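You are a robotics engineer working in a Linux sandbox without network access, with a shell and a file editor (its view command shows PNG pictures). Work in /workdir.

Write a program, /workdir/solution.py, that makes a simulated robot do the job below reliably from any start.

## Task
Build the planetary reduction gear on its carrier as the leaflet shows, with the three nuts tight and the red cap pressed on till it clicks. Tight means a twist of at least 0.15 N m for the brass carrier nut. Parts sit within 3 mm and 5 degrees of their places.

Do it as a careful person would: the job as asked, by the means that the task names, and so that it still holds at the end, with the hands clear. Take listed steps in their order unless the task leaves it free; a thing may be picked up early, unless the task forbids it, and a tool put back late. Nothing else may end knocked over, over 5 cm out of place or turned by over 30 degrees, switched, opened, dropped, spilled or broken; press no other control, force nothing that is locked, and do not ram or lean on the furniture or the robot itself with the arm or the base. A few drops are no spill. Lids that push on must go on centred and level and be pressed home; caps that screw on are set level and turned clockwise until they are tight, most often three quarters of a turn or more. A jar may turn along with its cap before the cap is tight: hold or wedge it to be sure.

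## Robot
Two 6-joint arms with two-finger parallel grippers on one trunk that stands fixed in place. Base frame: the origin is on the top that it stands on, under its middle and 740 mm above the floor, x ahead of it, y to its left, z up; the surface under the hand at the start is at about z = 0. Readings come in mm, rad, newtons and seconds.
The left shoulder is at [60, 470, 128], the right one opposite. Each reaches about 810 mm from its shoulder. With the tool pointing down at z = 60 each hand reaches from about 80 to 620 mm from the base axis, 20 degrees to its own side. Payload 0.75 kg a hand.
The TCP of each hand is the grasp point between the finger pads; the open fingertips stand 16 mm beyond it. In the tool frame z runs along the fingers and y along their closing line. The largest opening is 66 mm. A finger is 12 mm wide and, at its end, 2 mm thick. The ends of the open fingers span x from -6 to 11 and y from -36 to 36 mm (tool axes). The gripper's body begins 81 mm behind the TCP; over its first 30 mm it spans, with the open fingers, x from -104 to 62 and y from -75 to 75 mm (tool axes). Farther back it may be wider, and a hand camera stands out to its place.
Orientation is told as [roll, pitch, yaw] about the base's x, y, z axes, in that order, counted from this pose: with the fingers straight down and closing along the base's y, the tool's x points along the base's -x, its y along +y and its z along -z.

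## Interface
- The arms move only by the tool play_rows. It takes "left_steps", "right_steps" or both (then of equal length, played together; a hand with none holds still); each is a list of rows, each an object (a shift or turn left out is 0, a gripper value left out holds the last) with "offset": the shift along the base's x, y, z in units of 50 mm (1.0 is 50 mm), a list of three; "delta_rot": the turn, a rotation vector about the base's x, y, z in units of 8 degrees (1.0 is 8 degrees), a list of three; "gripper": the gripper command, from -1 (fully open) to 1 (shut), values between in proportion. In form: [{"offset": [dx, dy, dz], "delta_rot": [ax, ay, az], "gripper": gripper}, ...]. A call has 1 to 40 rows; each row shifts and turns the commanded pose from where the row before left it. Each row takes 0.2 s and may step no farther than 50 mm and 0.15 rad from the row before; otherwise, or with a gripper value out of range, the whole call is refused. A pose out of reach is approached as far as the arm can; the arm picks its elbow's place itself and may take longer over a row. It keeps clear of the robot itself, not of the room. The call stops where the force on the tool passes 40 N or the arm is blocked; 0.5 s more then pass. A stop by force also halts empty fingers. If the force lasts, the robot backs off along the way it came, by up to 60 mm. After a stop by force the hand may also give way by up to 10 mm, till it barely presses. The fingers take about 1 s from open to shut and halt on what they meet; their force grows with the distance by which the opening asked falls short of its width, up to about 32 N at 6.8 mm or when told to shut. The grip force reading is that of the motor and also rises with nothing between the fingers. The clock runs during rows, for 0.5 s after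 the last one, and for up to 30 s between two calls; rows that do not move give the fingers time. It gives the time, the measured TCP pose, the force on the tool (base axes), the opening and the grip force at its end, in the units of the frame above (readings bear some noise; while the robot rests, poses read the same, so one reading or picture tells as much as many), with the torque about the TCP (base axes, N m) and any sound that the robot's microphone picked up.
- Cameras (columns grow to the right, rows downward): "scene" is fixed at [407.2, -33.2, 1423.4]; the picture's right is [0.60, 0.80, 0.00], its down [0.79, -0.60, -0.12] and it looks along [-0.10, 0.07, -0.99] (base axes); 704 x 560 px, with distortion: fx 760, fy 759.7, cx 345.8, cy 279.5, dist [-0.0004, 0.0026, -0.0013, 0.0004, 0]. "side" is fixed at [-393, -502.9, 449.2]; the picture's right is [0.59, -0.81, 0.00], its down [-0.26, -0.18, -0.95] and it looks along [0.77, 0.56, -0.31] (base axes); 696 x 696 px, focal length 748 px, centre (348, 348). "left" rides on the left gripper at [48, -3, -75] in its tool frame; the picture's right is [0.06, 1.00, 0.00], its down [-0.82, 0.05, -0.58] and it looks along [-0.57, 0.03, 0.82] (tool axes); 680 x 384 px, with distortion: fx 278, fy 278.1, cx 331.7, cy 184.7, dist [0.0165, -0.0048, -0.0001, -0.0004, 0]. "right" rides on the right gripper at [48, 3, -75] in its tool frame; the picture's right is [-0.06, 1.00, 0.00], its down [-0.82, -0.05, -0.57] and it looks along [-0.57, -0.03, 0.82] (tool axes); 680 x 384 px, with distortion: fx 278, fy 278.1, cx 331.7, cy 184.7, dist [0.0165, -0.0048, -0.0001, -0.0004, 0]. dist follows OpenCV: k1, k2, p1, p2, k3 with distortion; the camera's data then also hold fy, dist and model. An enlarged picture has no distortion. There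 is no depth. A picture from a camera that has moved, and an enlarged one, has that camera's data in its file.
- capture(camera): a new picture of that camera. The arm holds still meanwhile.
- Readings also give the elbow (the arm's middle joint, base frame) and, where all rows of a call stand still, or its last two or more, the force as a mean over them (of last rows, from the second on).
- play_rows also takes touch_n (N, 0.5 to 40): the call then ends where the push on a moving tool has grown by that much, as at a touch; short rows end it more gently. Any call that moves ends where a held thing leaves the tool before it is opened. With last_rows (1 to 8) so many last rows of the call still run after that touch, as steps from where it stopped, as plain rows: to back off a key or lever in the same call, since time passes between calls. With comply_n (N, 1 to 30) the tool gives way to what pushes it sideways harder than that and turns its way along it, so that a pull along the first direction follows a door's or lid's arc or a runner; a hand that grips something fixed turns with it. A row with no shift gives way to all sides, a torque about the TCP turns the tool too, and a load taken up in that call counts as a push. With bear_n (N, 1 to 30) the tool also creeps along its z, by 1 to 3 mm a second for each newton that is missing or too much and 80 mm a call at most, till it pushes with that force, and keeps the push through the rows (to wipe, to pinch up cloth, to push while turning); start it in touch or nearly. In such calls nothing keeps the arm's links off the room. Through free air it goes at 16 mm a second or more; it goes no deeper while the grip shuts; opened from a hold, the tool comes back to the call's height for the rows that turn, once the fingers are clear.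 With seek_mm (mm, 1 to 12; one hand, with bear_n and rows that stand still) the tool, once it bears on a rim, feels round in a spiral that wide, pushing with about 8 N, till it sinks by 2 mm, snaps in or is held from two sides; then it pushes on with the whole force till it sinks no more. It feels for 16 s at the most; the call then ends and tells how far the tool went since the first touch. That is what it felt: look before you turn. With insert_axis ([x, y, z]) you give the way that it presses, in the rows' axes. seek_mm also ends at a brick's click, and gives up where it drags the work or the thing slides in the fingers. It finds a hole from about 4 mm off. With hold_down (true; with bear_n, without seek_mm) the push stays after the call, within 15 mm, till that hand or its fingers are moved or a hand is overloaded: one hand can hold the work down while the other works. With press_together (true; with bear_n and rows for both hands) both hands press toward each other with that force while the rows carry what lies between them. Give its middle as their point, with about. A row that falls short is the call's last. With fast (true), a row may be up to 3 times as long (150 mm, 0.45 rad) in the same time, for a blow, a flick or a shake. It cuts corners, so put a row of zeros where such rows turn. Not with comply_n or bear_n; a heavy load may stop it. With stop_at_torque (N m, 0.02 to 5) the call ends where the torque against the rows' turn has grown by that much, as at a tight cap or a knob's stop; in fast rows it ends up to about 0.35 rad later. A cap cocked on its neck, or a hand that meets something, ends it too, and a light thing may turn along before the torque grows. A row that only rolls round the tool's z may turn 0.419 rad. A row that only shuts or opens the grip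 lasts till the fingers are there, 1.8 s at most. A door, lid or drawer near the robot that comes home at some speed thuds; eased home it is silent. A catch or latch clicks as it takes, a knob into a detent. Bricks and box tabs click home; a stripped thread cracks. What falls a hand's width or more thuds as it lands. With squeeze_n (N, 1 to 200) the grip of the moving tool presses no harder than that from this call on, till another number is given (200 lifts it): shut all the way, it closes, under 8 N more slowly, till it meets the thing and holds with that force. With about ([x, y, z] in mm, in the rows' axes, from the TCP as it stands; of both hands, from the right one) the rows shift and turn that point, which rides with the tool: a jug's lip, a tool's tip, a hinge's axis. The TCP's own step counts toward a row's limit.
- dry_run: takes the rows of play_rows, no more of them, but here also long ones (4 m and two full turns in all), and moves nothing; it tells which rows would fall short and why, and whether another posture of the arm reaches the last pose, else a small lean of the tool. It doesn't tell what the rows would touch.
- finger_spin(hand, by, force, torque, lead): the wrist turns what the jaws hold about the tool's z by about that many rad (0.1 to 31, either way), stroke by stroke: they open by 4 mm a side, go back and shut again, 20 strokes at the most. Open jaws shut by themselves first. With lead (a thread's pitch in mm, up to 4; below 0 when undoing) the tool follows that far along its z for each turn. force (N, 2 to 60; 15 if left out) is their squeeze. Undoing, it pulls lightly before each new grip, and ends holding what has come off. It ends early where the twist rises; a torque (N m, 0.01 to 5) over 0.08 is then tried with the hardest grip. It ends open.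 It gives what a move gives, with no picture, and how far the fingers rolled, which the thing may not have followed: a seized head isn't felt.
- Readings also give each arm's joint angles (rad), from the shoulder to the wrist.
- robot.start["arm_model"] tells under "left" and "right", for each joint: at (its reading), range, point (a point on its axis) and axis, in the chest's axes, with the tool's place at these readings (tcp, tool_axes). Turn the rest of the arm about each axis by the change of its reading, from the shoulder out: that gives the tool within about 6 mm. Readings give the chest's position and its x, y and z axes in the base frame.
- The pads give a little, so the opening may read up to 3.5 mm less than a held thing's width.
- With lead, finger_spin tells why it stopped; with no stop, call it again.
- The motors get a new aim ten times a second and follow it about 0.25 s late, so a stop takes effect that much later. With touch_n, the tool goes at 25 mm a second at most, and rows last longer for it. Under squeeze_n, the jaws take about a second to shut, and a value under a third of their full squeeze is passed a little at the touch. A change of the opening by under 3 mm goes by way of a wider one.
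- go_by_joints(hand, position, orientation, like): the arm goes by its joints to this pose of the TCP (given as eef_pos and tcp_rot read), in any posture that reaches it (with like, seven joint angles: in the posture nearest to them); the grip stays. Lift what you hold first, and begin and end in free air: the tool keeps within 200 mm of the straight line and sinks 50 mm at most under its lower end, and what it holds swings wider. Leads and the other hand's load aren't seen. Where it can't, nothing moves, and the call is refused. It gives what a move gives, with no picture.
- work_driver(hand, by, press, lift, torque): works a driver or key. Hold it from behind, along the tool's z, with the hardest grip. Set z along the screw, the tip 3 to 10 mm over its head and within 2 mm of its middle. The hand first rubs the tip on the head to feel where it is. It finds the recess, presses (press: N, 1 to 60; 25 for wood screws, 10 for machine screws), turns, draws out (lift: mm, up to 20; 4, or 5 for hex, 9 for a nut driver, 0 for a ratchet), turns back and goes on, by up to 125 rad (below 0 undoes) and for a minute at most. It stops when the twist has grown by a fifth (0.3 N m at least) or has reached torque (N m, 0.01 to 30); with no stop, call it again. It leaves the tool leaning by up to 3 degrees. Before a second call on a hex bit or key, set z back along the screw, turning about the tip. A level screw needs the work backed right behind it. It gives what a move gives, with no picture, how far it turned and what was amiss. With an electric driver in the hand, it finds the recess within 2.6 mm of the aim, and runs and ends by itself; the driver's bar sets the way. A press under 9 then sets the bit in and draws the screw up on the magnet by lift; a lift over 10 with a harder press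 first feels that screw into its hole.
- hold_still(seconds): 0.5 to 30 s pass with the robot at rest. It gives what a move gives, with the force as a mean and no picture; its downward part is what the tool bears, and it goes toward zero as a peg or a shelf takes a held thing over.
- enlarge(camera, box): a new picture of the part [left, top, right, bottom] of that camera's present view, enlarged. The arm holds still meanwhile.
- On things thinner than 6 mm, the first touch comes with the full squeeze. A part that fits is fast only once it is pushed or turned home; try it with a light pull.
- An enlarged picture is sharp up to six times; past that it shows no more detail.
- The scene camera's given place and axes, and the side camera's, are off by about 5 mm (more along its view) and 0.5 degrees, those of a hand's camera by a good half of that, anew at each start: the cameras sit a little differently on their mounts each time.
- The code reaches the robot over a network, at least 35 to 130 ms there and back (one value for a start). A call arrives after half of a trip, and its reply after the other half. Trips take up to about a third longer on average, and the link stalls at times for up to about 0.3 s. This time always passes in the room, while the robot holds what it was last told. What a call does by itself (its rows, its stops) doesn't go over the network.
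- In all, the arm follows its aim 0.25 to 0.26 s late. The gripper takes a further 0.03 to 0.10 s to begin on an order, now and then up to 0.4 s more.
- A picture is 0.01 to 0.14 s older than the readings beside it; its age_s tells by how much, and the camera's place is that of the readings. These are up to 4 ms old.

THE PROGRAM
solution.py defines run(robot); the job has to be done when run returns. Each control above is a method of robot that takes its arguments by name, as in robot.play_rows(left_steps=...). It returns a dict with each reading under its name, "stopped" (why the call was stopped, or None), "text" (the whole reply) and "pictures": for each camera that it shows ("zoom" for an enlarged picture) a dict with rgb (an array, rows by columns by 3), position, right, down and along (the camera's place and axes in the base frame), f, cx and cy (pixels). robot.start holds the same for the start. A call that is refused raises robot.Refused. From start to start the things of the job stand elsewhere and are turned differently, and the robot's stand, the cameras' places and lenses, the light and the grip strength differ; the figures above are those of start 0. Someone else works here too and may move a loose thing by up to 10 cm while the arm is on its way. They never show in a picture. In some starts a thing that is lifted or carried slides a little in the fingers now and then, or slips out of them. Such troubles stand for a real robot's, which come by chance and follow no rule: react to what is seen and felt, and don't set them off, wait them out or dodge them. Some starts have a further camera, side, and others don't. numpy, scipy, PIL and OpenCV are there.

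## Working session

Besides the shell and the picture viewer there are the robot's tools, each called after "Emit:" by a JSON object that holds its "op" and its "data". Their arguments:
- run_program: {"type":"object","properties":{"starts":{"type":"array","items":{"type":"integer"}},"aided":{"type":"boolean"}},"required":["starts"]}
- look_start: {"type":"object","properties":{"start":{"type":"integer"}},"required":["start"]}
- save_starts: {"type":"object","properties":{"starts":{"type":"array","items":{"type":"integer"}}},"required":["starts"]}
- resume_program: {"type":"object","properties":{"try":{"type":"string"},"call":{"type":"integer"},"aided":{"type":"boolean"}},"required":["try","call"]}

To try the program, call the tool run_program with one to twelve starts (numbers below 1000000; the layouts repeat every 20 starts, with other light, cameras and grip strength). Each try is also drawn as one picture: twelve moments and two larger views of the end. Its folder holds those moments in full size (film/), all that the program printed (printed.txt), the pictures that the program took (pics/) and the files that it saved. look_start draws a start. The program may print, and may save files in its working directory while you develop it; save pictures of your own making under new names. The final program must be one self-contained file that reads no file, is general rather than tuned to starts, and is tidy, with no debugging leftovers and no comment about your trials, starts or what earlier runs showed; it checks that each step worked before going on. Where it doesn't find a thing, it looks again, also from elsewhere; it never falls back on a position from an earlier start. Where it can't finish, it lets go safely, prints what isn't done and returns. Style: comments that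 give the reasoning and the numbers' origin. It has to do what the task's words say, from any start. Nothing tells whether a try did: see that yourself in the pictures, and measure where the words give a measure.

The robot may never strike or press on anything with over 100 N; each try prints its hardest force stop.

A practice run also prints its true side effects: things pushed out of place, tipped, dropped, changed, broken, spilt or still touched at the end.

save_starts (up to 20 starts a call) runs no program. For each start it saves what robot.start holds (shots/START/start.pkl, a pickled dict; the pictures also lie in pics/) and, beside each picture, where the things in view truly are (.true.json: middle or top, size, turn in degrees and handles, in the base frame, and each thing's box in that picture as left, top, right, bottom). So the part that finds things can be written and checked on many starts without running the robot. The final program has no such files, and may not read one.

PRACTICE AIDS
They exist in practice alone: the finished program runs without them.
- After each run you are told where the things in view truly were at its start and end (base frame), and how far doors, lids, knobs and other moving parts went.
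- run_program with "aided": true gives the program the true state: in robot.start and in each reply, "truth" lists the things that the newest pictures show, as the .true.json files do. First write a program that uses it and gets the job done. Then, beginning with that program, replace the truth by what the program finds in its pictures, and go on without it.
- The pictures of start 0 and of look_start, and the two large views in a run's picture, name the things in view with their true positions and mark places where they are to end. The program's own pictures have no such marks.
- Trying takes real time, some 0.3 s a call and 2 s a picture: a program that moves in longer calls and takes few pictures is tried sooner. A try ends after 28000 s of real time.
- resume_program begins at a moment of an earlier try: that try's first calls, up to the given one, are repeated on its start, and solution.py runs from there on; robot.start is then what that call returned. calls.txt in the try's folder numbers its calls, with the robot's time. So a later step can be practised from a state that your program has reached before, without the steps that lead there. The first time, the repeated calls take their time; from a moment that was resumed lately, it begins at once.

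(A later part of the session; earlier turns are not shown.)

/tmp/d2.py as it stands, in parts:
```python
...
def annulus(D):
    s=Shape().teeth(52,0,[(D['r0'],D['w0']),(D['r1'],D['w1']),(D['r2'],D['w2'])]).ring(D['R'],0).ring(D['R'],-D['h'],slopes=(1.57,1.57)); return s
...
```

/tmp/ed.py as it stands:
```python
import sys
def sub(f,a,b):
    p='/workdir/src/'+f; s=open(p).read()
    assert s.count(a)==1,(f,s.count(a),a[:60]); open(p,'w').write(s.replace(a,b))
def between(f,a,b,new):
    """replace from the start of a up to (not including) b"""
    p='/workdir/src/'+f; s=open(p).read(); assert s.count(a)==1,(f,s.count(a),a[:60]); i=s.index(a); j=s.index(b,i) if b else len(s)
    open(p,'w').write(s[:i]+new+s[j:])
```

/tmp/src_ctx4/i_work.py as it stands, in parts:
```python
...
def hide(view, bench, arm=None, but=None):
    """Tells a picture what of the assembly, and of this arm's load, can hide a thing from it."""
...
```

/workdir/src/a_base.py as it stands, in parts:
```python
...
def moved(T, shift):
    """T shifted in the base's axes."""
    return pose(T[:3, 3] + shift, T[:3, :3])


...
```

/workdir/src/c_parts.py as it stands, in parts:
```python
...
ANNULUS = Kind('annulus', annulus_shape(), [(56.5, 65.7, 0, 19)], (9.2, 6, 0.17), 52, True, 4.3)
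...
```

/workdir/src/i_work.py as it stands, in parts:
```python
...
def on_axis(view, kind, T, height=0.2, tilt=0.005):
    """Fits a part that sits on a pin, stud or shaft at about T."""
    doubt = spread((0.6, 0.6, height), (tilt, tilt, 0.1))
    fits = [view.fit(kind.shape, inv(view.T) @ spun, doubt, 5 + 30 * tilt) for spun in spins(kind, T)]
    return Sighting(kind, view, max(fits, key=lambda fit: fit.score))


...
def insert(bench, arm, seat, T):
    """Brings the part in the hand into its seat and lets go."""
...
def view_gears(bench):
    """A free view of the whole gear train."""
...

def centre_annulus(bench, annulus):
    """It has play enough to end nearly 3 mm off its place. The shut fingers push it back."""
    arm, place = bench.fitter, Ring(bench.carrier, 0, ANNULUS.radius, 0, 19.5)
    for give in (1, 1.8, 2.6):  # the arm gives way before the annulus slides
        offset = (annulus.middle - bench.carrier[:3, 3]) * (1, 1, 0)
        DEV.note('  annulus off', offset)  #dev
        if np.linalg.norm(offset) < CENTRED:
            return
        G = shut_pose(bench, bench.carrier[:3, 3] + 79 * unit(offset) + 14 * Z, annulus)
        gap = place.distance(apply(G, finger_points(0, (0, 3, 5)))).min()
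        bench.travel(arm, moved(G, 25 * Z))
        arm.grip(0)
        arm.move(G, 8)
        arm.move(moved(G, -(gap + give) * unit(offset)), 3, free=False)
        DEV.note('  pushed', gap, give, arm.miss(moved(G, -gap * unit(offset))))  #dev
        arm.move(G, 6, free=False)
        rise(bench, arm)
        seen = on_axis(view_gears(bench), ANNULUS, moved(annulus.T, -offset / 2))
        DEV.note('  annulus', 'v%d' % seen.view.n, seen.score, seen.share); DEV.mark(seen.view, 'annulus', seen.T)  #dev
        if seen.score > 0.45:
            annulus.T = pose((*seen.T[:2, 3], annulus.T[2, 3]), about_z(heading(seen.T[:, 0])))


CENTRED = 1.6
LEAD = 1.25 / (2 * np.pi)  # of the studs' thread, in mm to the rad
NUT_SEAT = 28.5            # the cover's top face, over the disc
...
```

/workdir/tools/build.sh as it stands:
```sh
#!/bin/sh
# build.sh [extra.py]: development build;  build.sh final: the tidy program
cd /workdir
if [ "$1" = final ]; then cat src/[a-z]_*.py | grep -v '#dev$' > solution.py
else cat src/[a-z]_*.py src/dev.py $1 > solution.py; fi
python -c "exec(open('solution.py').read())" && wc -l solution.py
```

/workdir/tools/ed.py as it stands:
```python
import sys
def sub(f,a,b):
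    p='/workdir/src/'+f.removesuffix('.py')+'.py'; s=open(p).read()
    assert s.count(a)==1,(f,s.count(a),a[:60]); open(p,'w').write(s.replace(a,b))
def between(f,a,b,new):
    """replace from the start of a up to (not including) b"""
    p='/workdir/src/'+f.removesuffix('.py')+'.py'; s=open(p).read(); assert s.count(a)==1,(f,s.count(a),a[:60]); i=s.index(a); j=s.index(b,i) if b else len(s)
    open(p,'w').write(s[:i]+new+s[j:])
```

```bash
cd /workdir; cat > /tmp/e1.py <<'EOF'
import sys; sys.path.insert(0,'tools')
from ed import *
f='src/i_work.py'
sub(f,"""        seen = on_axis(view_gears(bench), ANNULUS, moved(annulus.T, -offset / 2))
""","""        view = view_gears(bench)
        hide(view, bench, but=annulus)
        seen = on_axis(view, ANNULUS, moved(annulus.T, -offset / 2))
""")
sub(f,"CENTRED = 1.6\nLEAD","LEAD")
sub(f,"def centre_annulus(bench, annulus):","CENTRED = 1.6  # mm: about half of what the task allows\n\n\ndef centre_annulus(bench, annulus):")
EOF
python /tmp/e1.py; cat > /tmp/x_c.py <<'EOF'
CENTRED = 0.9
EOF
tools/build.sh /tmp/x_c.py; free -m; cat src/d_arm.py
```

```text
2421 solution.py
               total        used        free      shared  buff/cache   available
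Mem:            3984         409        3260          13         548        3575
Swap:              0           0           0


# --------------------------------------------------------------------------------------------
# An arm: its true pose from its readings, and moves that allow for its soft, sticky joints
# --------------------------------------------------------------------------------------------

DOWN = np.diag([-1.0, 1.0, -1.0])  # the tool's axes at roll = pitch = yaw = 0
TIP = np.array([3.4, 0.0, 16.0])   # the middle between the fingertips, in the tool's axes
WIDEST = 66.0
STIFFNESS = np.array([60, 200, 170, 20, 35, 10])  # N m per rad, from the joints' give under load


def grip_row(opening):
    return {'gripper': float(np.clip(1 - 2 * opening / WIDEST, -1, 1))}


def move_row(A, B, parts=1):
    """One of so many equal rows that lead from pose A to pose B."""
    return {'offset': list((B[:3, 3] - A[:3, 3]) / parts / 50),
            'delta_rot': list(turn_vector(B[:3, :3] @ A[:3, :3].T) / parts / (8 * DEG))}


class Arm:
    """Joints are counted as: heading, upper arm from upright, elbow bend, roll, pitch, spin."""

    def __init__(self, robot, side):
        self.robot, self.side = robot, side
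        start = robot.start
        model = start['arm_model'][side]
        shoulder, elbow, wrist = np.array(model['point'])[[1, 3, 5]]
        self.shoulder = shoulder + start['chest position']
        self.lengths = np.linalg.norm([elbow - shoulder, wrist - elbow, model['tcp'] - wrist], axis=1)
        crook = math.acos(unit(elbow - shoulder)[2]) - model['at'][1]  # the upper arm isn't straight
        self.limits = np.array(model['range'])[[0, 1, 3, 4, 5, 6]] + np.outer([0, crook, -crook, 0, 0, 0], [1, 1])
        # The robot keeps the hand out of this space, give or take 10 mm, as dry runs tell.
        self.shunned = Ring(pose(self.shoulder * (1, 1, 0)), 0, 117, -50, 75)
        self.heard = ''
        self.take_in(start)
        self.drawn_mount = inv(self.frames(self.q)[0]) @ camera_pose(start['pictures'][side])
        self.errors = np.zeros(15)  # six joint zeros, the give of three joints, the camera's seat
        # Command less reading, per joint (mrad): friction, friction under load, sag, a constant.
        # These are typical values; the arm learns its own as it moves. The first six numbers of
        # the doubt are for the commanded pose itself, which the robot doesn't tell.
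        self.lag = np.array([[4.7, 1, 5, 2.5, 1.5, 5.5], [0, 12, 1.5, 0, 1, 0], [0, -16, -12, -8, -4, 0], [0] * 6]) / 1000
        self.doubt = np.diag(np.r_[np.zeros(6), np.repeat([1.5, 2.5, 7, 2], 6) / 1000] ** 2)
        self.load = 0.0                    # what pulls the hand down (N); below 0 it presses
        self.held, self.hold = None, None  # the kind of part in the hand, and its pose in the tool's axes
        self.lose_aim()

    def frames(self, q):
        """The tool's pose, and each joint's axis and a point on it."""
        waist = about_z(q[0])
        upper = waist @ about_y(q[1])
        fore = upper @ about_y(q[2])
        rolled = fore @ about_z(q[3])
        tool = rolled @ about_y(q[4]) @ about_z(q[5])
        elbow = self.shoulder + self.lengths[0] * upper[:, 2]
        wrist = elbow + self.lengths[1] * fore[:, 2]
        return (pose(wrist + self.lengths[2] * tool[:, 2], tool),
                np.array([Z, waist[:, 1], waist[:, 1], fore[:, 2], rolled[:, 1], tool[:, 2]]),
                np.array([self.shoulder, self.shoulder, elbow, wrist, wrist, wrist]))

    def angles(self, T):
        """The joints, elbow up, that put the tool at T or stretch toward it."""
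        a, b, c = self.lengths
        x, y, z = T[:3, 3] - c * T[:3, 2] - self.shoulder
        out = math.hypot(x, y)
        bend = math.acos(min(1.0, max(-1.0, (out * out + z * z - a * a - b * b) / (2 * a * b))))
        upper = math.atan2(out, z) - math.atan2(b * math.sin(bend), a + b * math.cos(bend))
        W = (about_z(math.atan2(y, x)) @ about_y(upper + bend)).T @ T[:3, :3]
        return np.array([math.atan2(y, x), upper, bend, math.atan2(W[1, 2], W[0, 2]),
                         math.acos(min(1.0, max(-1.0, W[2, 2]))), math.atan2(W[2, 1], -W[2, 0])])

    def weights(self, q):
        """The arm's own weight on each joint, as a share of about the most that it gets."""
        fore = math.sin(q[1] + q[2])
        hand = fore * math.cos(q[4]) + math.cos(q[1] + q[2]) * math.sin(q[4]) * math.cos(q[3])
        return np.array([0, 0.55 * math.sin(q[1]) + 0.55 * fore + 0.15 * hand, fore + 0.3 * hand,
                         -fore * math.sin(q[4]) * math.sin(q[3]),
                         math.cos(q[1] + q[2]) * math.sin(q[4]) + fore * math.cos(q[4]) * math.cos(q[3]), 0])

    def true_angles(self, q):
        give = np.zeros(6)
        give[[1, 2, 4]] = self.errors[6:9]
        return q + self.errors[:6] + give * self.weights(q)

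    def tool(self, q=None):
        """Where the tool truly is."""
        return self.frames(self.true_angles(self.q if q is None else q))[0]

    def solve(self, T):
        """The readings at which the tool is truly at T."""
        true = q = self.angles(T)
        for _ in range(3):
            q = q + true - self.true_angles(q)
        return q

    def slack(self, q):
        """How far (rad) q keeps from the joints' ends, from a straight elbow or wrist, and from
        poking the elbow out to the side, where a wall may be."""
        outward = np.sign(self.shoulder[1]) * math.sin(q[0]) * math.sin(q[1])
        return min((q - self.limits[:, 0]).min(), (self.limits[:, 1] - q).min(), q[2] - 0.35, q[4] - 0.2,
                   2.0 - abs(q[3]), 2 * (0.25 - outward))

    def near_base(self, point):
        return math.hypot(*(point - self.shoulder)[:2]) < 240

    def strain(self, T):
        """A cost that grows as the arm nears the end of its reach, where it is soft and inexact, or its own base."""
        q = self.solve(T)
        slack = self.slack(q)
        if self.near_base(T[:3, 3]):
            room = self.shunned.distance(apply(self.frames(q)[0], hand_points(WIDEST))).min()
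            slack = min(slack, (room + 10) / 50)
        return np.inf if slack < 0.02 else 1.5 * math.exp(-slack / 0.2)

    @property
    def mount(self):
        return nudged(self.drawn_mount, self.errors[9:])

    @property
    def has_it(self):
        """Whether the fingers are shut on something as wide as what they took; the pads give by 3.5 mm."""
        return self.held is not None and -6 < self.width - self.held.span(self.hold) < 4

    def take_in(self, reply):
        self.reply = reply
        R = Rotation.from_euler('xyz', reply[self.side + '_tcp_rot']).as_matrix() @ DOWN
        self.q = self.angles(pose(reply[self.side + '_eef_pos'], R))
        self.width = reply[self.side + '_grip_width']
        self.heard += str(reply.get('heard', ''))

    def rates(self, q):
        """How the tool moves, in its own axes, with each joint."""
        T, axes, points = self.frames(q)
        return np.vstack([(np.cross(axes, T[:3, 3] - points) @ T[:3, :3]).T, (axes @ T[:3, :3]).T])

    def causes(self, q, lean):
        weights = self.weights(q)
        return np.array([lean, lean * np.abs(weights), weights, np.ones(6)])

    def command(self, q, lean):
        aim = q + (self.lag * self.causes(q, lean)).sum(0)
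        if self.load:
            T, axes, points = self.frames(q)
            aim += self.load * np.cross(axes, T[:3, 3] - points)[:, 2] / 1000 / STIFFNESS
        return aim

    def learn(self, slid):
        """A Kalman step from the joints that slid to rest in free air."""
        T = self.frames(self.aim)[0]
        joints = np.linalg.inv(self.rates(self.aim))
        joints[:, :3] = joints[:, :3] @ T[:3, :3].T
        H = np.hstack([-joints] + [np.diag(row) for row in self.causes(self.q, self.lean)])[slid]
        # The motors' aim wanders by some mrad in the tool's turn, far less in its place.
        noise = (joints * np.repeat([0.3, 0.0035], 3) ** 2) @ joints.T + 0.0012 ** 2 * np.eye(6)
        noise, surprise = noise[np.ix_(slid, slid)], (self.aim - self.command(self.q, self.lean))[slid]
        self.unsure(0.15, 0.0005)
        excess = surprise @ np.linalg.solve(H @ self.doubt @ H.T + noise, surprise) / 40
        if excess > 1:  # something was touched, or the command has jumped: that isn't friction
            self.unsure(3 * math.sqrt(excess), 0.01 * math.sqrt(excess))
            DEV.note('  surprise', excess, surprise * 1000)  #dev
        gain = self.doubt @ H.T @ np.linalg.inv(H @ self.doubt @ H.T + noise)
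        change = gain @ surprise
        self.doubt -= gain @ H @ self.doubt
        self.lag += change[6:].reshape(4, 6)
        self.aim = self.angles(pose(T[:3, 3] + change[:3], T[:3, :3] @ turn(change[3:6])))

    def unsure(self, shift, angle):
        self.doubt[:6, :6] += np.diag(np.repeat([shift, angle], 3) ** 2)

    def bear(self, load):
        self.unsure(0.4 * abs(load - self.load), 0)
        self.load = load

    def lose_aim(self):
        """The robot has set its command by itself, to about where the arm is."""
        self.lean = np.zeros(6)
        self.aim = self.command(self.q, self.lean)
        self.unsure(8, 0.02)

    def play(self, rows, **options):
        try:
            self.take_in(self.robot.play_rows(**{self.side + '_steps': rows}, **options))
        except self.robot.Refused as refusal:
            raise Setback(f'a move was refused: {refusal}') from refusal
        if self.reply['stopped']:
            self.lose_aim()
            raise Setback(self.reply['stopped'])
        if 'out of reach' in self.reply['text']:
            self.lose_aim()
            self.unsure(15, 0.05)
            raise Shortfall(f'the {self.side} arm fell short')

    def send(self, aims, opening=None, **options):
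        """Plays joint commands as rows."""
        poses, rows = [self.frames(aim)[0] for aim in (self.aim, *aims)], []
        for A, B in zip(poses, poses[1:]):
            step = step_between(A, B)
            parts = int(max(np.linalg.norm(step[:3]) / 49, np.linalg.norm(step[3:]) / 0.148)) + 1
            rows += [move_row(A, B, parts)] * parts
        if opening is not None:
            rows[0] = dict(rows[0], **grip_row(opening))
        for first in range(0, len(rows), 40):
            self.play(rows[first:first + 40], **options)
        self.aim = aims[-1]

    def would_follow(self, path):
        """Asks the robot whether it would go through these joint readings."""
        poses = [self.frames(aim)[0] for aim in (self.aim, *(self.command(q, np.zeros(6)) for q in path))]
        rows = [dict(move_row(A, B), **grip_row(WIDEST)) for A, B in zip(poses, poses[1:])]
        try:
            return 'fall short' not in self.robot.dry_run(**{self.side + '_steps': rows})['text']
        except self.robot.Refused:
            return False

    def leg(self, start, end, straight, speed):
        """Joint readings, one a row, that ease from start to end; speed is in mm a row."""
        A, B = self.tool(start), self.tool(end)
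        step = step_between(A, B)
        turned = max(np.linalg.norm(step[3:]), np.abs(end - start).max())
        rows = max(np.linalg.norm(step[:3]) / speed, turned / min(0.135, speed / 200))
        pace = np.minimum(np.arange(1, int(rows) + 4), 3.0)
        pace = np.minimum(pace, pace[::-1] - 0.5)
        shares = np.cumsum(pace) / pace.sum()
        if straight:
            return [self.solve(nudged(A, share * step)) for share in shares[:-1]] + [end]
        return [start + share * (end - start) for share in shares]

    def follow(self, path, free=True, opening=None):
        """Leads each joint by its friction in the way that it has to go. free: nothing is touched."""
        aims, last, run = [], self.q, np.zeros(6)
        for q in path:
            step = q - last
            lean = np.where(np.abs(step) > 1e-5, np.sign(step), self.lean)
            run = np.where(lean == self.lean, run, 0) + np.abs(step)
            self.lean, last = lean, q
            aims.append(self.command(q, lean))
        self.send(aims + aims[-1:], opening)
        if free:
            self.learn(run > 0.008)

    def move(self, T, speed=30.0, straight=True, **options):
        self.follow(self.leg(self.q, self.solve(T), straight, speed), **options)

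    def miss(self, T):
        return self.tool()[:3, 3] - T[:3, 3]

    def settle(self, T, tolerance, tries=3):
        """Brings the tool to T within the tolerance (mm). Joints stick in small corrections, so
        each new try takes a run-up from above and from one side."""
        self.move(T, 8)
        run_up = self.solve(moved(T, 6 * Z + 4 * unit(np.cross(Z, T[:3, 3] - self.shoulder))))
        goal = T
        for _ in range(tries):
            DEV.note('  settle', self.miss(T))  #dev
            if np.linalg.norm(self.miss(T) * (1, 1, 0.4)) < tolerance:
                return
            goal = moved(goal, -0.4 * self.miss(T))  # about that share of a miss repeats itself
            self.follow(self.leg(self.q, run_up, True, 8)[1:] + self.leg(run_up, self.solve(goal), True, 8))
        DEV.note('  settle', self.miss(T), 'gave up')  #dev
        if np.linalg.norm(self.miss(T) * (1, 1, 0.5)) > 3.5:
            raise Setback('the hand did not get to its place')

    def relax(self):
        """Takes away any push that the hand has on what it touches."""
        self.bear(0)
        self.follow([self.q], free=False)

    def grip(self, opening):
        self.send([self.aim], opening)

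    def roll(self, angle, opening, **options):
        """Sets the fingers, then turns the last joint alone, as fast as it may go."""
        count = int(abs(angle) / 0.41) + 1
        row = {'delta_rot': list(self.frames(self.aim)[0][:3, 2] * angle / count / (8 * DEG))}
        self.play([grip_row(opening)] + [row] * count, **options)
        self.aim = self.aim + (0, 0, 0, 0, 0, angle)
        self.lean[5] = np.sign(angle)

    def twist(self, angle, **options):
        """Turns the tool slowly about the middle of its pads, where they bear evenly."""
        T = self.frames(self.aim)[0] @ pose(TIP)
        angles = np.linspace(0, angle, int(angle / 0.1) + 2)
        self.send([self.angles(T @ pose(R=about_z(a)) @ pose(-TIP)) for a in (*angles[1:], angle, angle)], **options)Traceback (most recent call last):
  File "/tmp/e1.py", line 4, in <module>
    sub(f,"""        seen = on_axis(view_gears(bench), ANNULUS, moved(annulus.T, -offset / 2))
    ~~~^^^^^^^^^^^^^^^^^^^^^^^^^^^^^^^^^^^^^^^^^^^^^^^^^^^^^^^^^^^^^^^^^^^^^^^^^^^^^^^^^^^^^^^
    ""","""        view = view_gears(bench)
    ^^^^^^^^^^^^^^^^^^^^^^^^^^^^^^^^^^^^^^^
            hide(view, bench, but=annulus)
            ^^^^^^^^^^^^^^^^^^^^^^^^^^^^^^
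            seen = on_axis(view, ANNULUS, moved(annulus.T, -offset / 2))
            ^^^^^^^^^^^^^^^^^^^^^^^^^^^^^^^^^^^^^^^^^^^^^^^^^^^^^^^^^^^^
    """)
    ^^^^
  File "/workdir/tools/ed.py", line 3, in sub
    p='/workdir/src/'+f.removesuffix('.py')+'.py'; s=open(p).read()
                                                     ~~~~^^^
FileNotFoundError: [Errno 2] No such file or directory: '/workdir/src/src/i_work.py'
```

```bash
cd /workdir; sed -i "s#f='src/i_work.py'#f='i_work'#" /tmp/e1.py; python /tmp/e1.py; tools/build.sh /tmp/x_c.py; grep -n "CENTRED" solution.py
```

```text
2425 solution.py
2100:CENTRED = 1.6  # mm: about half of what the task allows
2109:        if np.linalg.norm(offset) < CENTRED:
2425:CENTRED = 0.9
```

Emit:
{"op": "run_program", "data": {"starts": [60,66,68,69,70,73,75,77,78]}}

```text
start 60: the program ran to its end; ended at 1480 s after 770 calls; force stops 0; side effects: none; picture: runs/018_start60/film.png
truly, at the start (base frame, mm): planet pin middle [500.0, -156.0, 18.0], turned 43.0 degrees; brass planet washer middle [295.0, -5.0, 23.0], turned -90.0 degrees; needle roller cage middle [193.0, 386.0, 20.0], turned 65.0 degrees; planet gear middle [290.0, 464.0, 20.0], turned 129.0 degrees; planet pin middle [184.0, -14.0, 30.0], turned 88.0 degrees; brass planet washer middle [295.0, -63.0, 23.0], turned -90.0 degrees; needle roller cage middle [371.0, 94.0, 20.0], turned 3.0 degrees; planet gear middle [292.0, 381.0, 20.0], turned 65.0 degrees; planet pin middle [376.0, -178.0, 30.0], turned 28.0 degrees; brass planet washer middle [295.0, -121.0, 23.0], turned -90.0 degrees; needle roller cage middle [154.0, 251.0, 9.0], turned -92.0 degrees; planet gear middle [217.0, 461.0, 20.0], turned 38.0 degrees;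 copper thrust ring middle [420.0, 85.0, 23.0], turned -90.0 degrees; sun gear middle [420.0, 175.0, 29.0], turned -90.0 degrees; annulus gear middle [397.0, 330.0, 22.0], turned -90.0 degrees; carrier cover middle [403.0, -35.0, 30.0], turned -90.0 degrees
truly, at the end (base frame, mm): planet pin middle [240.0, 94.0, 50.0], turned 15.0 degrees; brass planet washer middle [301.0, 129.0, 44.0], turned 101.0 degrees; needle roller cage middle [240.0, 164.0, 53.0], turned 155.0 degrees; planet gear middle [241.0, 164.0, 53.0], turned -39.0 degrees; planet pin middle [300.0, 129.0, 50.0], turned -105.0 degrees; brass planet washer middle [240.0, 165.0, 44.0], turned -82.0 degrees; needle roller cage middle [300.0, 130.0, 53.0], turned 172.0 degrees; planet gear middle [301.0, 129.0, 53.0], turned 98.0 degrees; planet pin middle [240.0, 164.0, 50.0], turned -119.0 degrees; brass planet washer middle [240.0, 95.0, 44.0], turned 21.0 degrees; needle roller cage middle [241.0, 94.0, 53.0], turned -174.0 degrees; planet gear middle [240.0, 95.0, 53.0], turned -107.0 degrees; copper thrust ring middle [260.0, 130.0, 44.0], turned 41.0 degrees; sun gear middle [261.0, 129.0, 62.0], turned 148.0 degrees; annulus gear middle [261.0, 130.0, 52.0], turned 102.0 degrees; carrier cover middle [260.0, 129.0, 71.0], turned 150.0 degrees
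Setback: the nut is no longer where it was
Setback: the hand did not get to its place
The gear is built: the three nuts are tight and the cap has clicked.
calls 770 clock 1479.4 wall 3098

start 66: the program ran to its end; ended at 1294 s after 680 calls; force stops 0; side effects: none; picture: runs/018_start66/film.png
truly, at the start (base frame, mm): planet pin middle [204.0, -230.0, 6.0], turned 88.0 degrees; brass planet washer middle [345.0, -55.0, 23.0], turned -90.0 degrees; needle roller cage middle [510.0, 155.0, 20.0], turned -117.0 degrees; planet gear middle [230.0, 450.0, 17.0], turned 12.0 degrees; planet pin middle [182.0, -102.0, 18.0], turned -156.0 degrees; brass planet washer middle [345.0, -113.0, 23.0], turned -90.0 degrees; needle roller cage middle [364.0, 412.0, 20.0], turned -2.0 degrees; planet gear middle [327.0, 332.0, 20.0], turned 135.0 degrees; planet pin middle [195.0, 114.0, 18.0], turned -37.0 degrees; brass planet washer middle [345.0, -171.0, 23.0], turned -90.0 degrees; needle roller cage middle [205.0, 289.0, 8.0], turned -147.0 degrees; planet gear middle [456.0, 386.0, 20.0], turned -66.0 degrees; copper thrust ring middle [470.0, 35.0, 23.0], turned -90.0 degrees; sun gear middle [255.0, 221.0, 29.0], turned 154.0 degrees; annulus gear middle [447.0, 280.0, 22.0], turned -90.0 degrees; carrier cover middle [453.0, -85.0, 30.0], turned -90.0 degrees
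truly, at the end (base frame, mm): planet pin middle [290.0, 44.0, 50.0], turned -71.0 degrees; brass planet washer middle [350.0, 80.0, 44.0], turned 112.0 degrees; needle roller cage middle [290.0, 45.0, 53.0], turned -86.0 degrees; planet gear middle [291.0, 45.0, 53.0], turned -75.0 degrees; planet pin middle [290.0, 114.0, 50.0], turned -174.0 degrees; brass planet washer middle [290.0, 114.0, 44.0], turned -93.0 degrees; needle roller cage middle [351.0, 80.0, 53.0], turned 33.0 degrees; planet gear middle [350.0, 80.0, 53.0], turned -163.0 degrees; planet pin middle [351.0, 79.0, 50.0], turned 7.0 degrees; brass planet washer middle [290.0, 45.0, 44.0], turned -156.0 degrees; needle roller cage middle [290.0, 115.0, 53.0], turned -13.0 degrees; planet gear middle [289.0, 114.0, 53.0], turned 153.0 degrees; copper thrust ring middle [310.0, 80.0, 44.0], turned 146.0 degrees; sun gear middle [311.0, 79.0, 62.0], turned -128.0 degrees; annulus gear middle [310.0, 79.0, 52.0], turned -32.0 degrees; carrier cover middle [311.0, 79.0, 71.0], turned 30.0 degrees
The gear is built: the three nuts are tight and the cap has clicked.
calls 680 clock 1293.9 wall 2892

start 68: the program ran to its end; ended at 1278 s after 689 calls; force stops 0; side effects: none; picture: runs/018_start68/film.png
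truly, at the start (base frame, mm): planet pin middle [202.0, 50.0, 18.0], turned 101.0 degrees; brass planet washer middle [345.0, -5.0, 23.0], turned -90.0 degrees; needle roller cage middle [500.0, 238.0, 20.0], turned -55.0 degrees; planet gear middle [409.0, 462.0, 20.0], turned 104.0 degrees; planet pin middle [255.0, -148.0, 30.0], turned 103.0 degrees; brass planet washer middle [345.0, -63.0, 23.0], turned -90.0 degrees; needle roller cage middle [205.0, 163.0, 8.0], turned 55.0 degrees; planet gear middle [234.0, 459.0, 20.0], turned 45.0 degrees; planet pin middle [363.0, -177.0, 30.0], turned 169.0 degrees; brass planet washer middle [345.0, -121.0, 23.0], turned -90.0 degrees; needle roller cage middle [291.0, 496.0, 20.0], turned -45.0 degrees; planet gear middle [335.0, 432.0, 20.0], turned 161.0 degrees; copper thrust ring middle [470.0, 85.0, 23.0], turned -90.0 degrees; sun gear middle [198.0, 101.0, 17.0], turned -99.0 degrees; annulus gear middle [447.0, 330.0, 22.0], turned -90.0 degrees; carrier cover middle [453.0, -35.0, 30.0], turned -90.0 degrees
truly, at the end (base frame, mm): planet pin middle [350.0, 130.0, 50.0], turned -48.0 degrees; brass planet washer middle [351.0, 129.0, 44.0], turned -172.0 degrees; needle roller cage middle [350.0, 129.0, 53.0], turned -116.0 degrees; planet gear middle [349.0, 129.0, 53.0], turned 173.0 degrees; planet pin middle [290.0, 165.0, 50.0], turned 70.0 degrees; brass planet washer middle [290.0, 165.0, 44.0], turned -82.0 degrees; needle roller cage middle [290.0, 95.0, 53.0], turned 147.0 degrees; planet gear middle [290.0, 95.0, 53.0], turned -95.0 degrees; planet pin middle [289.0, 95.0, 50.0], turned -158.0 degrees; brass planet washer middle [290.0, 95.0, 44.0], turned 52.0 degrees; needle roller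 cage middle [290.0, 164.0, 53.0], turned 140.0 degrees; planet gear middle [290.0, 164.0, 53.0], turned -8.0 degrees; copper thrust ring middle [310.0, 130.0, 44.0], turned -179.0 degrees; sun gear middle [310.0, 129.0, 62.0], turned -23.0 degrees; annulus gear middle [310.0, 130.0, 52.0], turned -123.0 degrees; carrier cover middle [309.0, 130.0, 71.0], turned 29.0 degrees
The gear is built: the three nuts are tight and the cap has clicked.
calls 689 clock 1277.5 wall 2712

start 69: the program ran to its end; ended at 1408 s after 748 calls; force stops 0; side effects: none; picture: runs/018_start69/film.png
truly, at the start (base frame, mm): planet pin middle [450.0, -258.0, 6.0], turned 177.0 degrees; brass planet washer middle [345.0, -5.0, 23.0], turned -90.0 degrees; needle roller cage middle [418.0, 194.0, 20.0], turned -171.0 degrees; planet gear middle [212.0, 387.0, 15.0], turned 1.0 degrees; planet pin middle [235.0, -225.0, 30.0], turned 90.0 degrees; brass planet washer middle [345.0, -63.0, 23.0], turned -90.0 degrees; needle roller cage middle [258.0, 390.0, 20.0], turned -75.0 degrees; planet gear middle [203.0, 323.0, 8.0], turned -40.0 degrees; planet pin middle [197.0, 93.0, 6.0], turned -83.0 degrees; brass planet washer middle [345.0, -121.0, 23.0], turned -90.0 degrees; needle roller cage middle [305.0, 490.0, 20.0], turned -7.0 degrees; planet gear middle [236.0, 479.0, 20.0], turned -17.0 degrees; copper thrust ring middle [470.0, 85.0, 23.0], turned -90.0 degrees; sun gear middle [470.0, 175.0, 29.0], turned -90.0 degrees; annulus gear middle [440.0, 289.0, 22.0], turned -1.0 degrees; carrier cover middle [453.0, -35.0, 30.0], turned -90.0 degrees
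truly, at the end (base frame, mm): planet pin middle [290.0, 94.0, 50.0], turned -147.0 degrees; brass planet washer middle [351.0, 129.0, 44.0], turned -171.0 degrees; needle roller cage middle [350.0, 128.0, 53.0], turned -89.0 degrees; planet gear middle [290.0, 95.0, 53.0], turned -89.0 degrees; planet pin middle [351.0, 129.0, 50.0], turned -48.0 degrees; brass planet washer middle [290.0, 165.0, 44.0], turned -98.0 degrees; needle roller cage middle [290.0, 94.0, 53.0], turned 138.0 degrees; planet gear middle [291.0, 164.0, 53.0], turned 88.0 degrees; planet pin middle [290.0, 165.0, 50.0], turned 143.0 degrees; brass planet washer middle [290.0, 94.0, 44.0], turned 31.0 degrees; needle roller cage middle [290.0, 165.0, 53.0], turned 89.0 degrees; planet gear middle [350.0, 128.0, 53.0], turned -45.0 degrees; copper thrust ring middle [310.0, 130.0, 44.0], turned -68.0 degrees; sun gear middle [310.0, 129.0, 62.0], turned 97.0 degrees; annulus gear middle [310.0, 130.0, 52.0], turned 114.0 degrees; carrier cover middle [310.0, 129.0, 71.0], turned 150.0 degrees
Setback: the pin lies otherwise than it seemed
The gear is built: the three nuts are tight and the cap has clicked.
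calls 748 clock 1407.6 wall 3000

start 70: the program ran to its end; ended at 1333 s after 719 calls; force stops 0; side effects: none; picture: runs/018_start70/film.png
truly, at the start (base frame, mm): planet pin middle [226.0, -23.0, 30.0], turned 75.0 degrees; brass planet washer middle [345.0, -5.0, 23.0], turned -90.0 degrees; needle roller cage middle [253.0, 327.0, 20.0], turned -68.0 degrees; planet gear middle [196.0, 306.0, 8.0], turned -1.0 degrees; planet pin middle [214.0, 198.0, 18.0], turned 24.0 degrees; brass planet washer middle [345.0, -63.0, 23.0], turned -90.0 degrees; needle roller cage middle [315.0, 453.0, 20.0], turned 86.0 degrees; planet gear middle [192.0, 374.0, 8.0], turned 95.0 degrees; planet pin middle [225.0, -254.0, 18.0], turned -13.0 degrees; brass planet washer middle [345.0, -121.0, 23.0], turned -90.0 degrees; needle roller cage middle [255.0, 432.0, 20.0], turned 54.0 degrees; planet gear middle [425.0, 431.0, 20.0], turned 94.0 degrees; copper thrust ring middle [470.0, 85.0, 23.0], turned -90.0 degrees; sun gear middle [434.0, 220.0, 29.0], turned 0.0 degrees; annulus gear middle [447.0, 330.0, 22.0], turned -90.0 degrees; carrier cover middle [453.0, -35.0, 30.0], turned -90.0 degrees
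truly, at the end (base frame, mm): planet pin middle [290.0, 165.0, 50.0], turned -89.0 degrees; brass planet washer middle [350.0, 130.0, 44.0], turned 178.0 degrees; needle roller cage middle [350.0, 130.0, 53.0], turned -14.0 degrees; planet gear middle [290.0, 164.0, 53.0], turned 107.0 degrees; planet pin middle [351.0, 130.0, 50.0], turned 69.0 degrees; brass planet washer middle [290.0, 165.0, 44.0], turned -86.0 degrees; needle roller cage middle [290.0, 164.0, 53.0], turned 139.0 degrees; planet gear middle [291.0, 95.0, 53.0], turned -25.0 degrees; planet pin middle [290.0, 95.0, 50.0], turned 74.0 degrees; brass planet washer middle [291.0, 95.0, 44.0], turned 43.0 degrees; needle roller cage middle [290.0, 95.0, 53.0], turned -114.0 degrees; planet gear middle [350.0, 130.0, 53.0], turned 177.0 degrees; copper thrust ring middle [310.0, 129.0, 44.0], turned -148.0 degrees; sun gear middle [310.0, 129.0, 62.0], turned -60.0 degrees; annulus gear middle [310.0, 130.0, 52.0], turned 10.0 degrees; carrier cover middle [310.0, 129.0, 71.0], turned 150.0 degrees
The gear is built: the three nuts are tight and the cap has clicked.
calls 719 clock 1332.6 wall 2994

start 73: the program ran to its end; ended at 1320 s after 707 calls; force stops 0; side effects: none; picture: runs/018_start73/film.png
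truly, at the start (base frame, mm): planet pin middle [464.0, -212.0, 30.0], turned -136.0 degrees; brass planet washer middle [295.0, -55.0, 23.0], turned -90.0 degrees; needle roller cage middle [197.0, -14.0, 20.0], turned -43.0 degrees; planet gear middle [136.0, 73.0, 8.0], turned -169.0 degrees; planet pin middle [185.0, 202.0, 30.0], turned -61.0 degrees; brass planet washer middle [295.0, -113.0, 23.0], turned -90.0 degrees; needle roller cage middle [339.0, 175.0, 20.0], turned -49.0 degrees; planet gear middle [301.0, 401.0, 20.0], turned -105.0 degrees; planet pin middle [422.0, -180.0, 30.0], turned -51.0 degrees; brass planet washer middle [295.0, -171.0, 23.0], turned -90.0 degrees; needle roller cage middle [185.0, 313.0, 20.0], turned -14.0 degrees; planet gear middle [239.0, 319.0, 20.0], turned -141.0 degrees; copper thrust ring middle [420.0, 35.0, 23.0], turned -90.0 degrees; sun gear middle [435.0, 139.0, 29.0], turned -132.0 degrees; annulus gear middle [397.0, 280.0, 22.0], turned -90.0 degrees; carrier cover middle [403.0, -85.0, 30.0], turned -90.0 degrees
truly, at the end (base frame, mm): planet pin middle [240.0, 115.0, 50.0], turned -140.0 degrees; brass planet washer middle [301.0, 80.0, 44.0], turned -177.0 degrees; needle roller cage middle [240.0, 114.0, 53.0], turned 152.0 degrees; planet gear middle [300.0, 80.0, 53.0], turned -97.0 degrees; planet pin middle [301.0, 80.0, 50.0], turned 52.0 degrees; brass planet washer middle [241.0, 115.0, 44.0], turned -74.0 degrees; needle roller cage middle [301.0, 80.0, 53.0], turned 43.0 degrees; planet gear middle [240.0, 114.0, 53.0], turned 85.0 degrees; planet pin middle [240.0, 45.0, 50.0], turned -114.0 degrees; brass planet washer middle [240.0, 45.0, 44.0], turned 172.0 degrees; needle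 roller cage middle [241.0, 45.0, 53.0], turned -83.0 degrees; planet gear middle [240.0, 45.0, 53.0], turned 150.0 degrees; copper thrust ring middle [260.0, 80.0, 44.0], turned -159.0 degrees; sun gear middle [260.0, 80.0, 62.0], turned -111.0 degrees; annulus gear middle [260.0, 80.0, 52.0], turned -12.0 degrees; carrier cover middle [261.0, 79.0, 71.0], turned 30.0 degrees
Setback: the fingers did not close on the planet
Setback: the planet is no longer where it was
The gear is built: the three nuts are tight and the cap has clicked.
calls 707 clock 1319.6 wall 2838

start 75: the program ran to its end; ended at 1343 s after 720 calls; force stops 0; side effects: none; picture: runs/018_start75/film.png
truly, at the start (base frame, mm): planet pin middle [430.0, -228.0, 30.0], turned 24.0 degrees; brass planet washer middle [345.0, -5.0, 23.0], turned -90.0 degrees; needle roller cage middle [207.0, 162.0, 8.0], turned -171.0 degrees; planet gear middle [342.0, 489.0, 20.0], turned 79.0 degrees; planet pin middle [194.0, 77.0, 18.0], turned -83.0 degrees; brass planet washer middle [345.0, -63.0, 23.0], turned -90.0 degrees; needle roller cage middle [213.0, 404.0, 8.0], turned 71.0 degrees; planet gear middle [342.0, 279.0, 20.0], turned -16.0 degrees; planet pin middle [203.0, 41.0, 18.0], turned -35.0 degrees; brass planet washer middle [345.0, -121.0, 23.0], turned -90.0 degrees; needle roller cage middle [202.0, 284.0, 8.0], turned -79.0 degrees; planet gear middle [236.0, 497.0, 20.0], turned -103.0 degrees; copper thrust ring middle [470.0, 85.0, 23.0], turned -90.0 degrees; sun gear middle [446.0, 219.0, 29.0], turned 159.0 degrees; annulus gear middle [447.0, 330.0, 22.0], turned -90.0 degrees; carrier cover middle [453.0, -35.0, 30.0], turned -90.0 degrees
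truly, at the end (base frame, mm): planet pin middle [290.0, 95.0, 50.0], turned -160.0 degrees; brass planet washer middle [350.0, 130.0, 44.0], turned 176.0 degrees; needle roller cage middle [351.0, 130.0, 53.0], turned -21.0 degrees; planet gear middle [290.0, 165.0, 53.0], turned -88.0 degrees; planet pin middle [350.0, 130.0, 50.0], turned 37.0 degrees; brass planet washer middle [290.0, 165.0, 44.0], turned -82.0 degrees; needle roller cage middle [290.0, 95.0, 53.0], turned -76.0 degrees; planet gear middle [351.0, 131.0, 53.0], turned -20.0 degrees; planet pin middle [290.0, 165.0, 50.0], turned 110.0 degrees; brass planet washer middle [290.0, 95.0, 44.0], turned 33.0 degrees; needle roller cage middle [290.0, 165.0, 53.0], turned -112.0 degrees; planet gear middle [291.0, 95.0, 53.0], turned 93.0 degrees; copper thrust ring middle [310.0, 130.0, 44.0], turned -161.0 degrees; sun gear middle [310.0, 130.0, 62.0], turned -82.0 degrees; annulus gear middle [310.0, 130.0, 52.0], turned 19.0 degrees; carrier cover middle [310.0, 130.0, 71.0], turned 30.0 degrees
Setback: the cover has stuck on its way down
The gear is built: the three nuts are tight and the cap has clicked.
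calls 720 clock 1342.8 wall 2903

start 77: the program ran to its end; ended at 1377 s after 725 calls; force stops 0; side effects: none; picture: runs/018_start77/film.png
truly, at the start (base frame, mm): planet pin middle [280.0, -192.0, 30.0], turned 131.0 degrees; brass planet washer middle [345.0, -5.0, 23.0], turned -90.0 degrees; needle roller cage middle [401.0, 191.0, 20.0], turned 45.0 degrees; planet gear middle [181.0, 255.0, 8.0], turned 121.0 degrees; planet pin middle [452.0, -111.0, 30.0], turned -106.0 degrees; brass planet washer middle [345.0, -63.0, 23.0], turned -90.0 degrees; needle roller cage middle [353.0, 466.0, 20.0], turned 113.0 degrees; planet gear middle [194.0, 368.0, 8.0], turned 57.0 degrees; planet pin middle [513.0, -190.0, 30.0], turned 147.0 degrees; brass planet washer middle [345.0, -121.0, 23.0], turned -90.0 degrees; needle roller cage middle [214.0, 478.0, 8.0], turned -76.0 degrees; planet gear middle [268.0, 257.0, 20.0], turned 58.0 degrees; copper thrust ring middle [470.0, 85.0, 23.0], turned -90.0 degrees; sun gear middle [341.0, 374.0, 29.0], turned 92.0 degrees; annulus gear middle [447.0, 330.0, 22.0], turned -90.0 degrees; carrier cover middle [453.0, -35.0, 30.0], turned -90.0 degrees
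truly, at the end (base frame, mm): planet pin middle [351.0, 130.0, 50.0], turned 53.0 degrees; brass planet washer middle [351.0, 130.0, 44.0], turned -179.0 degrees; needle roller cage middle [351.0, 130.0, 53.0], turned 53.0 degrees; planet gear middle [291.0, 164.0, 53.0], turned -113.0 degrees; planet pin middle [290.0, 95.0, 50.0], turned 138.0 degrees; brass planet washer middle [290.0, 165.0, 44.0], turned -83.0 degrees; needle roller cage middle [290.0, 164.0, 53.0], turned 132.0 degrees; planet gear middle [291.0, 95.0, 53.0], turned -66.0 degrees; planet pin middle [290.0, 165.0, 50.0], turned 72.0 degrees; brass planet washer middle [290.0, 95.0, 44.0], turned 33.0 degrees; needle roller cage middle [291.0, 95.0, 53.0], turned -164.0 degrees; planet gear middle [351.0, 130.0, 53.0], turned 91.0 degrees; copper thrust ring middle [310.0, 130.0, 44.0], turned -38.0 degrees; sun gear middle [311.0, 130.0, 62.0], turned 99.0 degrees; annulus gear middle [310.0, 130.0, 52.0], turned 11.0 degrees; carrier cover middle [310.0, 129.0, 71.0], turned 150.0 degrees
Setback: stopped in row 22 (left hand): the held thing left the tool; the commanded pose is now the measured one
The gear is built: the three nuts are tight and the cap has clicked.
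calls 725 clock 1376.6 wall 2788

start 78: the program ran to its end; ended at 1293 s after 692 calls; force stops 0; side effects: none; picture: runs/018_start78/film.png
truly, at the start (base frame, mm): planet pin middle [308.0, -35.0, 30.0], turned -136.0 degrees; brass planet washer middle [345.0, -5.0, 23.0], turned -90.0 degrees; needle roller cage middle [418.0, 151.0, 20.0], turned -127.0 degrees; planet gear middle [198.0, 105.0, 8.0], turned 176.0 degrees; planet pin middle [506.0, 56.0, 30.0], turned -87.0 degrees; brass planet washer middle [345.0, -63.0, 23.0], turned -90.0 degrees; needle roller cage middle [357.0, 433.0, 20.0], turned -23.0 degrees; planet gear middle [223.0, 495.0, 17.0], turned -42.0 degrees; planet pin middle [322.0, -247.0, 18.0], turned 84.0 degrees; brass planet washer middle [345.0, -121.0, 23.0], turned -90.0 degrees; needle roller cage middle [235.0, 302.0, 20.0], turned 160.0 degrees; planet gear middle [233.0, 366.0, 20.0], turned -109.0 degrees; copper thrust ring middle [470.0, 85.0, 23.0], turned -90.0 degrees; sun gear middle [470.0, 175.0, 29.0], turned -90.0 degrees; annulus gear middle [447.0, 330.0, 22.0], turned -90.0 degrees; carrier cover middle [453.0, -35.0, 30.0], turned -90.0 degrees
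truly, at the end (base frame, mm): planet pin middle [351.0, 130.0, 50.0], turned 108.0 degrees; brass planet washer middle [351.0, 129.0, 44.0], turned 112.0 degrees; needle roller cage middle [351.0, 129.0, 53.0], turned 6.0 degrees; planet gear middle [351.0, 129.0, 53.0], turned -5.0 degrees; planet pin middle [290.0, 165.0, 50.0], turned -152.0 degrees; brass planet washer middle [290.0, 164.0, 44.0], turned -83.0 degrees; needle roller cage middle [291.0, 164.0, 53.0], turned -38.0 degrees; planet gear middle [291.0, 95.0, 53.0], turned -160.0 degrees; planet pin middle [290.0, 95.0, 50.0], turned -131.0 degrees; brass planet washer middle [291.0, 95.0, 44.0], turned 19.0 degrees; needle roller cage middle [291.0, 94.0, 53.0], turned 136.0 degrees; planet gear middle [291.0, 164.0, 53.0], turned -5.0 degrees; copper thrust ring middle [310.0, 130.0, 44.0], turned -162.0 degrees; sun gear middle [310.0, 130.0, 62.0], turned -24.0 degrees; annulus gear middle [311.0, 129.0, 52.0], turned 9.0 degrees; carrier cover middle [310.0, 129.0, 71.0], turned 150.0 degrees
The gear is built: the three nuts are tight and the cap has clicked.
calls 692 clock 1292.7 wall 2660
```

```bash
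cd /workdir; for d in runs/018_start*; do echo == $d; grep -h "annulus off\|pushed\|  annulus v\|BUG" $d/out.txt; done
```

```text
== runs/018_start60
454   annulus off [0.87 0.78 0.  ]
458   pushed 6.46 1 [ 0.59 -0.66  1.  ]
462   annulus v462 0.88 0.81
462   annulus off [0.93 0.88 0.  ]
466   pushed 6.53 1.8 [0.7  1.01 0.4 ]
470   annulus v470 0.87 0.81
470   annulus off [0.76 0.58 0.  ]
474   pushed 6.32 2.6 [-0.15  1.43 -0.08]
478   annulus v478 0.87 0.8
== runs/018_start66
421   annulus off [-0.21 -0.7   0.  ]
== runs/018_start68
422   annulus off [ 1.11 -0.7   0.  ]
426   pushed 6.23 1 [0.46 0.44 0.74]
430   annulus v430 0.87 0.79
430   annulus off [ 0.72 -0.55  0.  ]
434   pushed 6.97 1.8 [-0.29  0.47  0.91]
438   annulus v438 0.86 0.8
438   annulus off [-0.04  0.07  0.  ]
== runs/018_start69
487   annulus off [ 1.35 -1.03  0.  ]
491   pushed 6.33 1 [0.13 0.78 0.55]
495   annulus v495 0.81 0.82
495   annulus off [ 0.73 -0.73  0.  ]
499   pushed 6.58 1.8 [-0.47  0.42  1.06]
503   annulus v503 0.81 0.8
503   annulus off [-0.04  0.01  0.  ]
== runs/018_start70
434   annulus off [ 2.08 -0.7   0.  ]
438   pushed 6.27 1 [0.05 0.13 0.16]
442   annulus v442 0.76 0.79
442   annulus off [ 1.27 -0.37  0.  ]
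446   pushed 6.64 1.8 [-0.53  1.45 -0.06]
450   annulus v450 0.75 0.78
450   annulus off [0.02 0.37 0.  ]
== runs/018_start73
433   annulus off [-0.56 -0.09  0.  ]
== runs/018_start75
412   annulus off [ 1.22 -0.17  0.  ]
416   pushed 6.6 1 [-0.03  0.26  0.06]
420   annulus v420 0.8 0.8
420   annulus off [ 1.13 -0.14  0.  ]
424   pushed 6.32 1.8 [-0.05  0.    0.17]
428   annulus v428 0.8 0.8
428   annulus off [ 0.95 -0.12  0.  ]
432   pushed 6.31 2.6 [-0.87  0.17  0.37]
436   annulus v436 0.79 0.8
== runs/018_start77
449   annulus off [ 0.92 -0.51  0.  ]
453   pushed 6.2 1 [0.89 0.28 0.78]
457   annulus v457 0.8 0.83
457   annulus off [ 0.84 -0.51  0.  ]
461   pushed 7.35 1.8 [0.8  0.77 0.59]
465   annulus v465 0.8 0.82
465   annulus off [-0.19  0.15  0.  ]
== runs/018_start78
412   annulus off [ 1.08 -1.42  0.  ]
416   pushed 7.21 1 [0.25 0.4  0.14]
420   annulus v420 0.88 0.81
420   annulus off [ 0.84 -0.78  0.  ]
424   pushed 8.23 1.8 [ 0.1   1.47 -0.06]
428   annulus v428 0.88 0.81
428   annulus off [ 0.76 -0.8   0.  ]
432   pushed 7.83 2.6 [-1.34  1.1   0.95]
436   annulus v436 0.88 0.82
```

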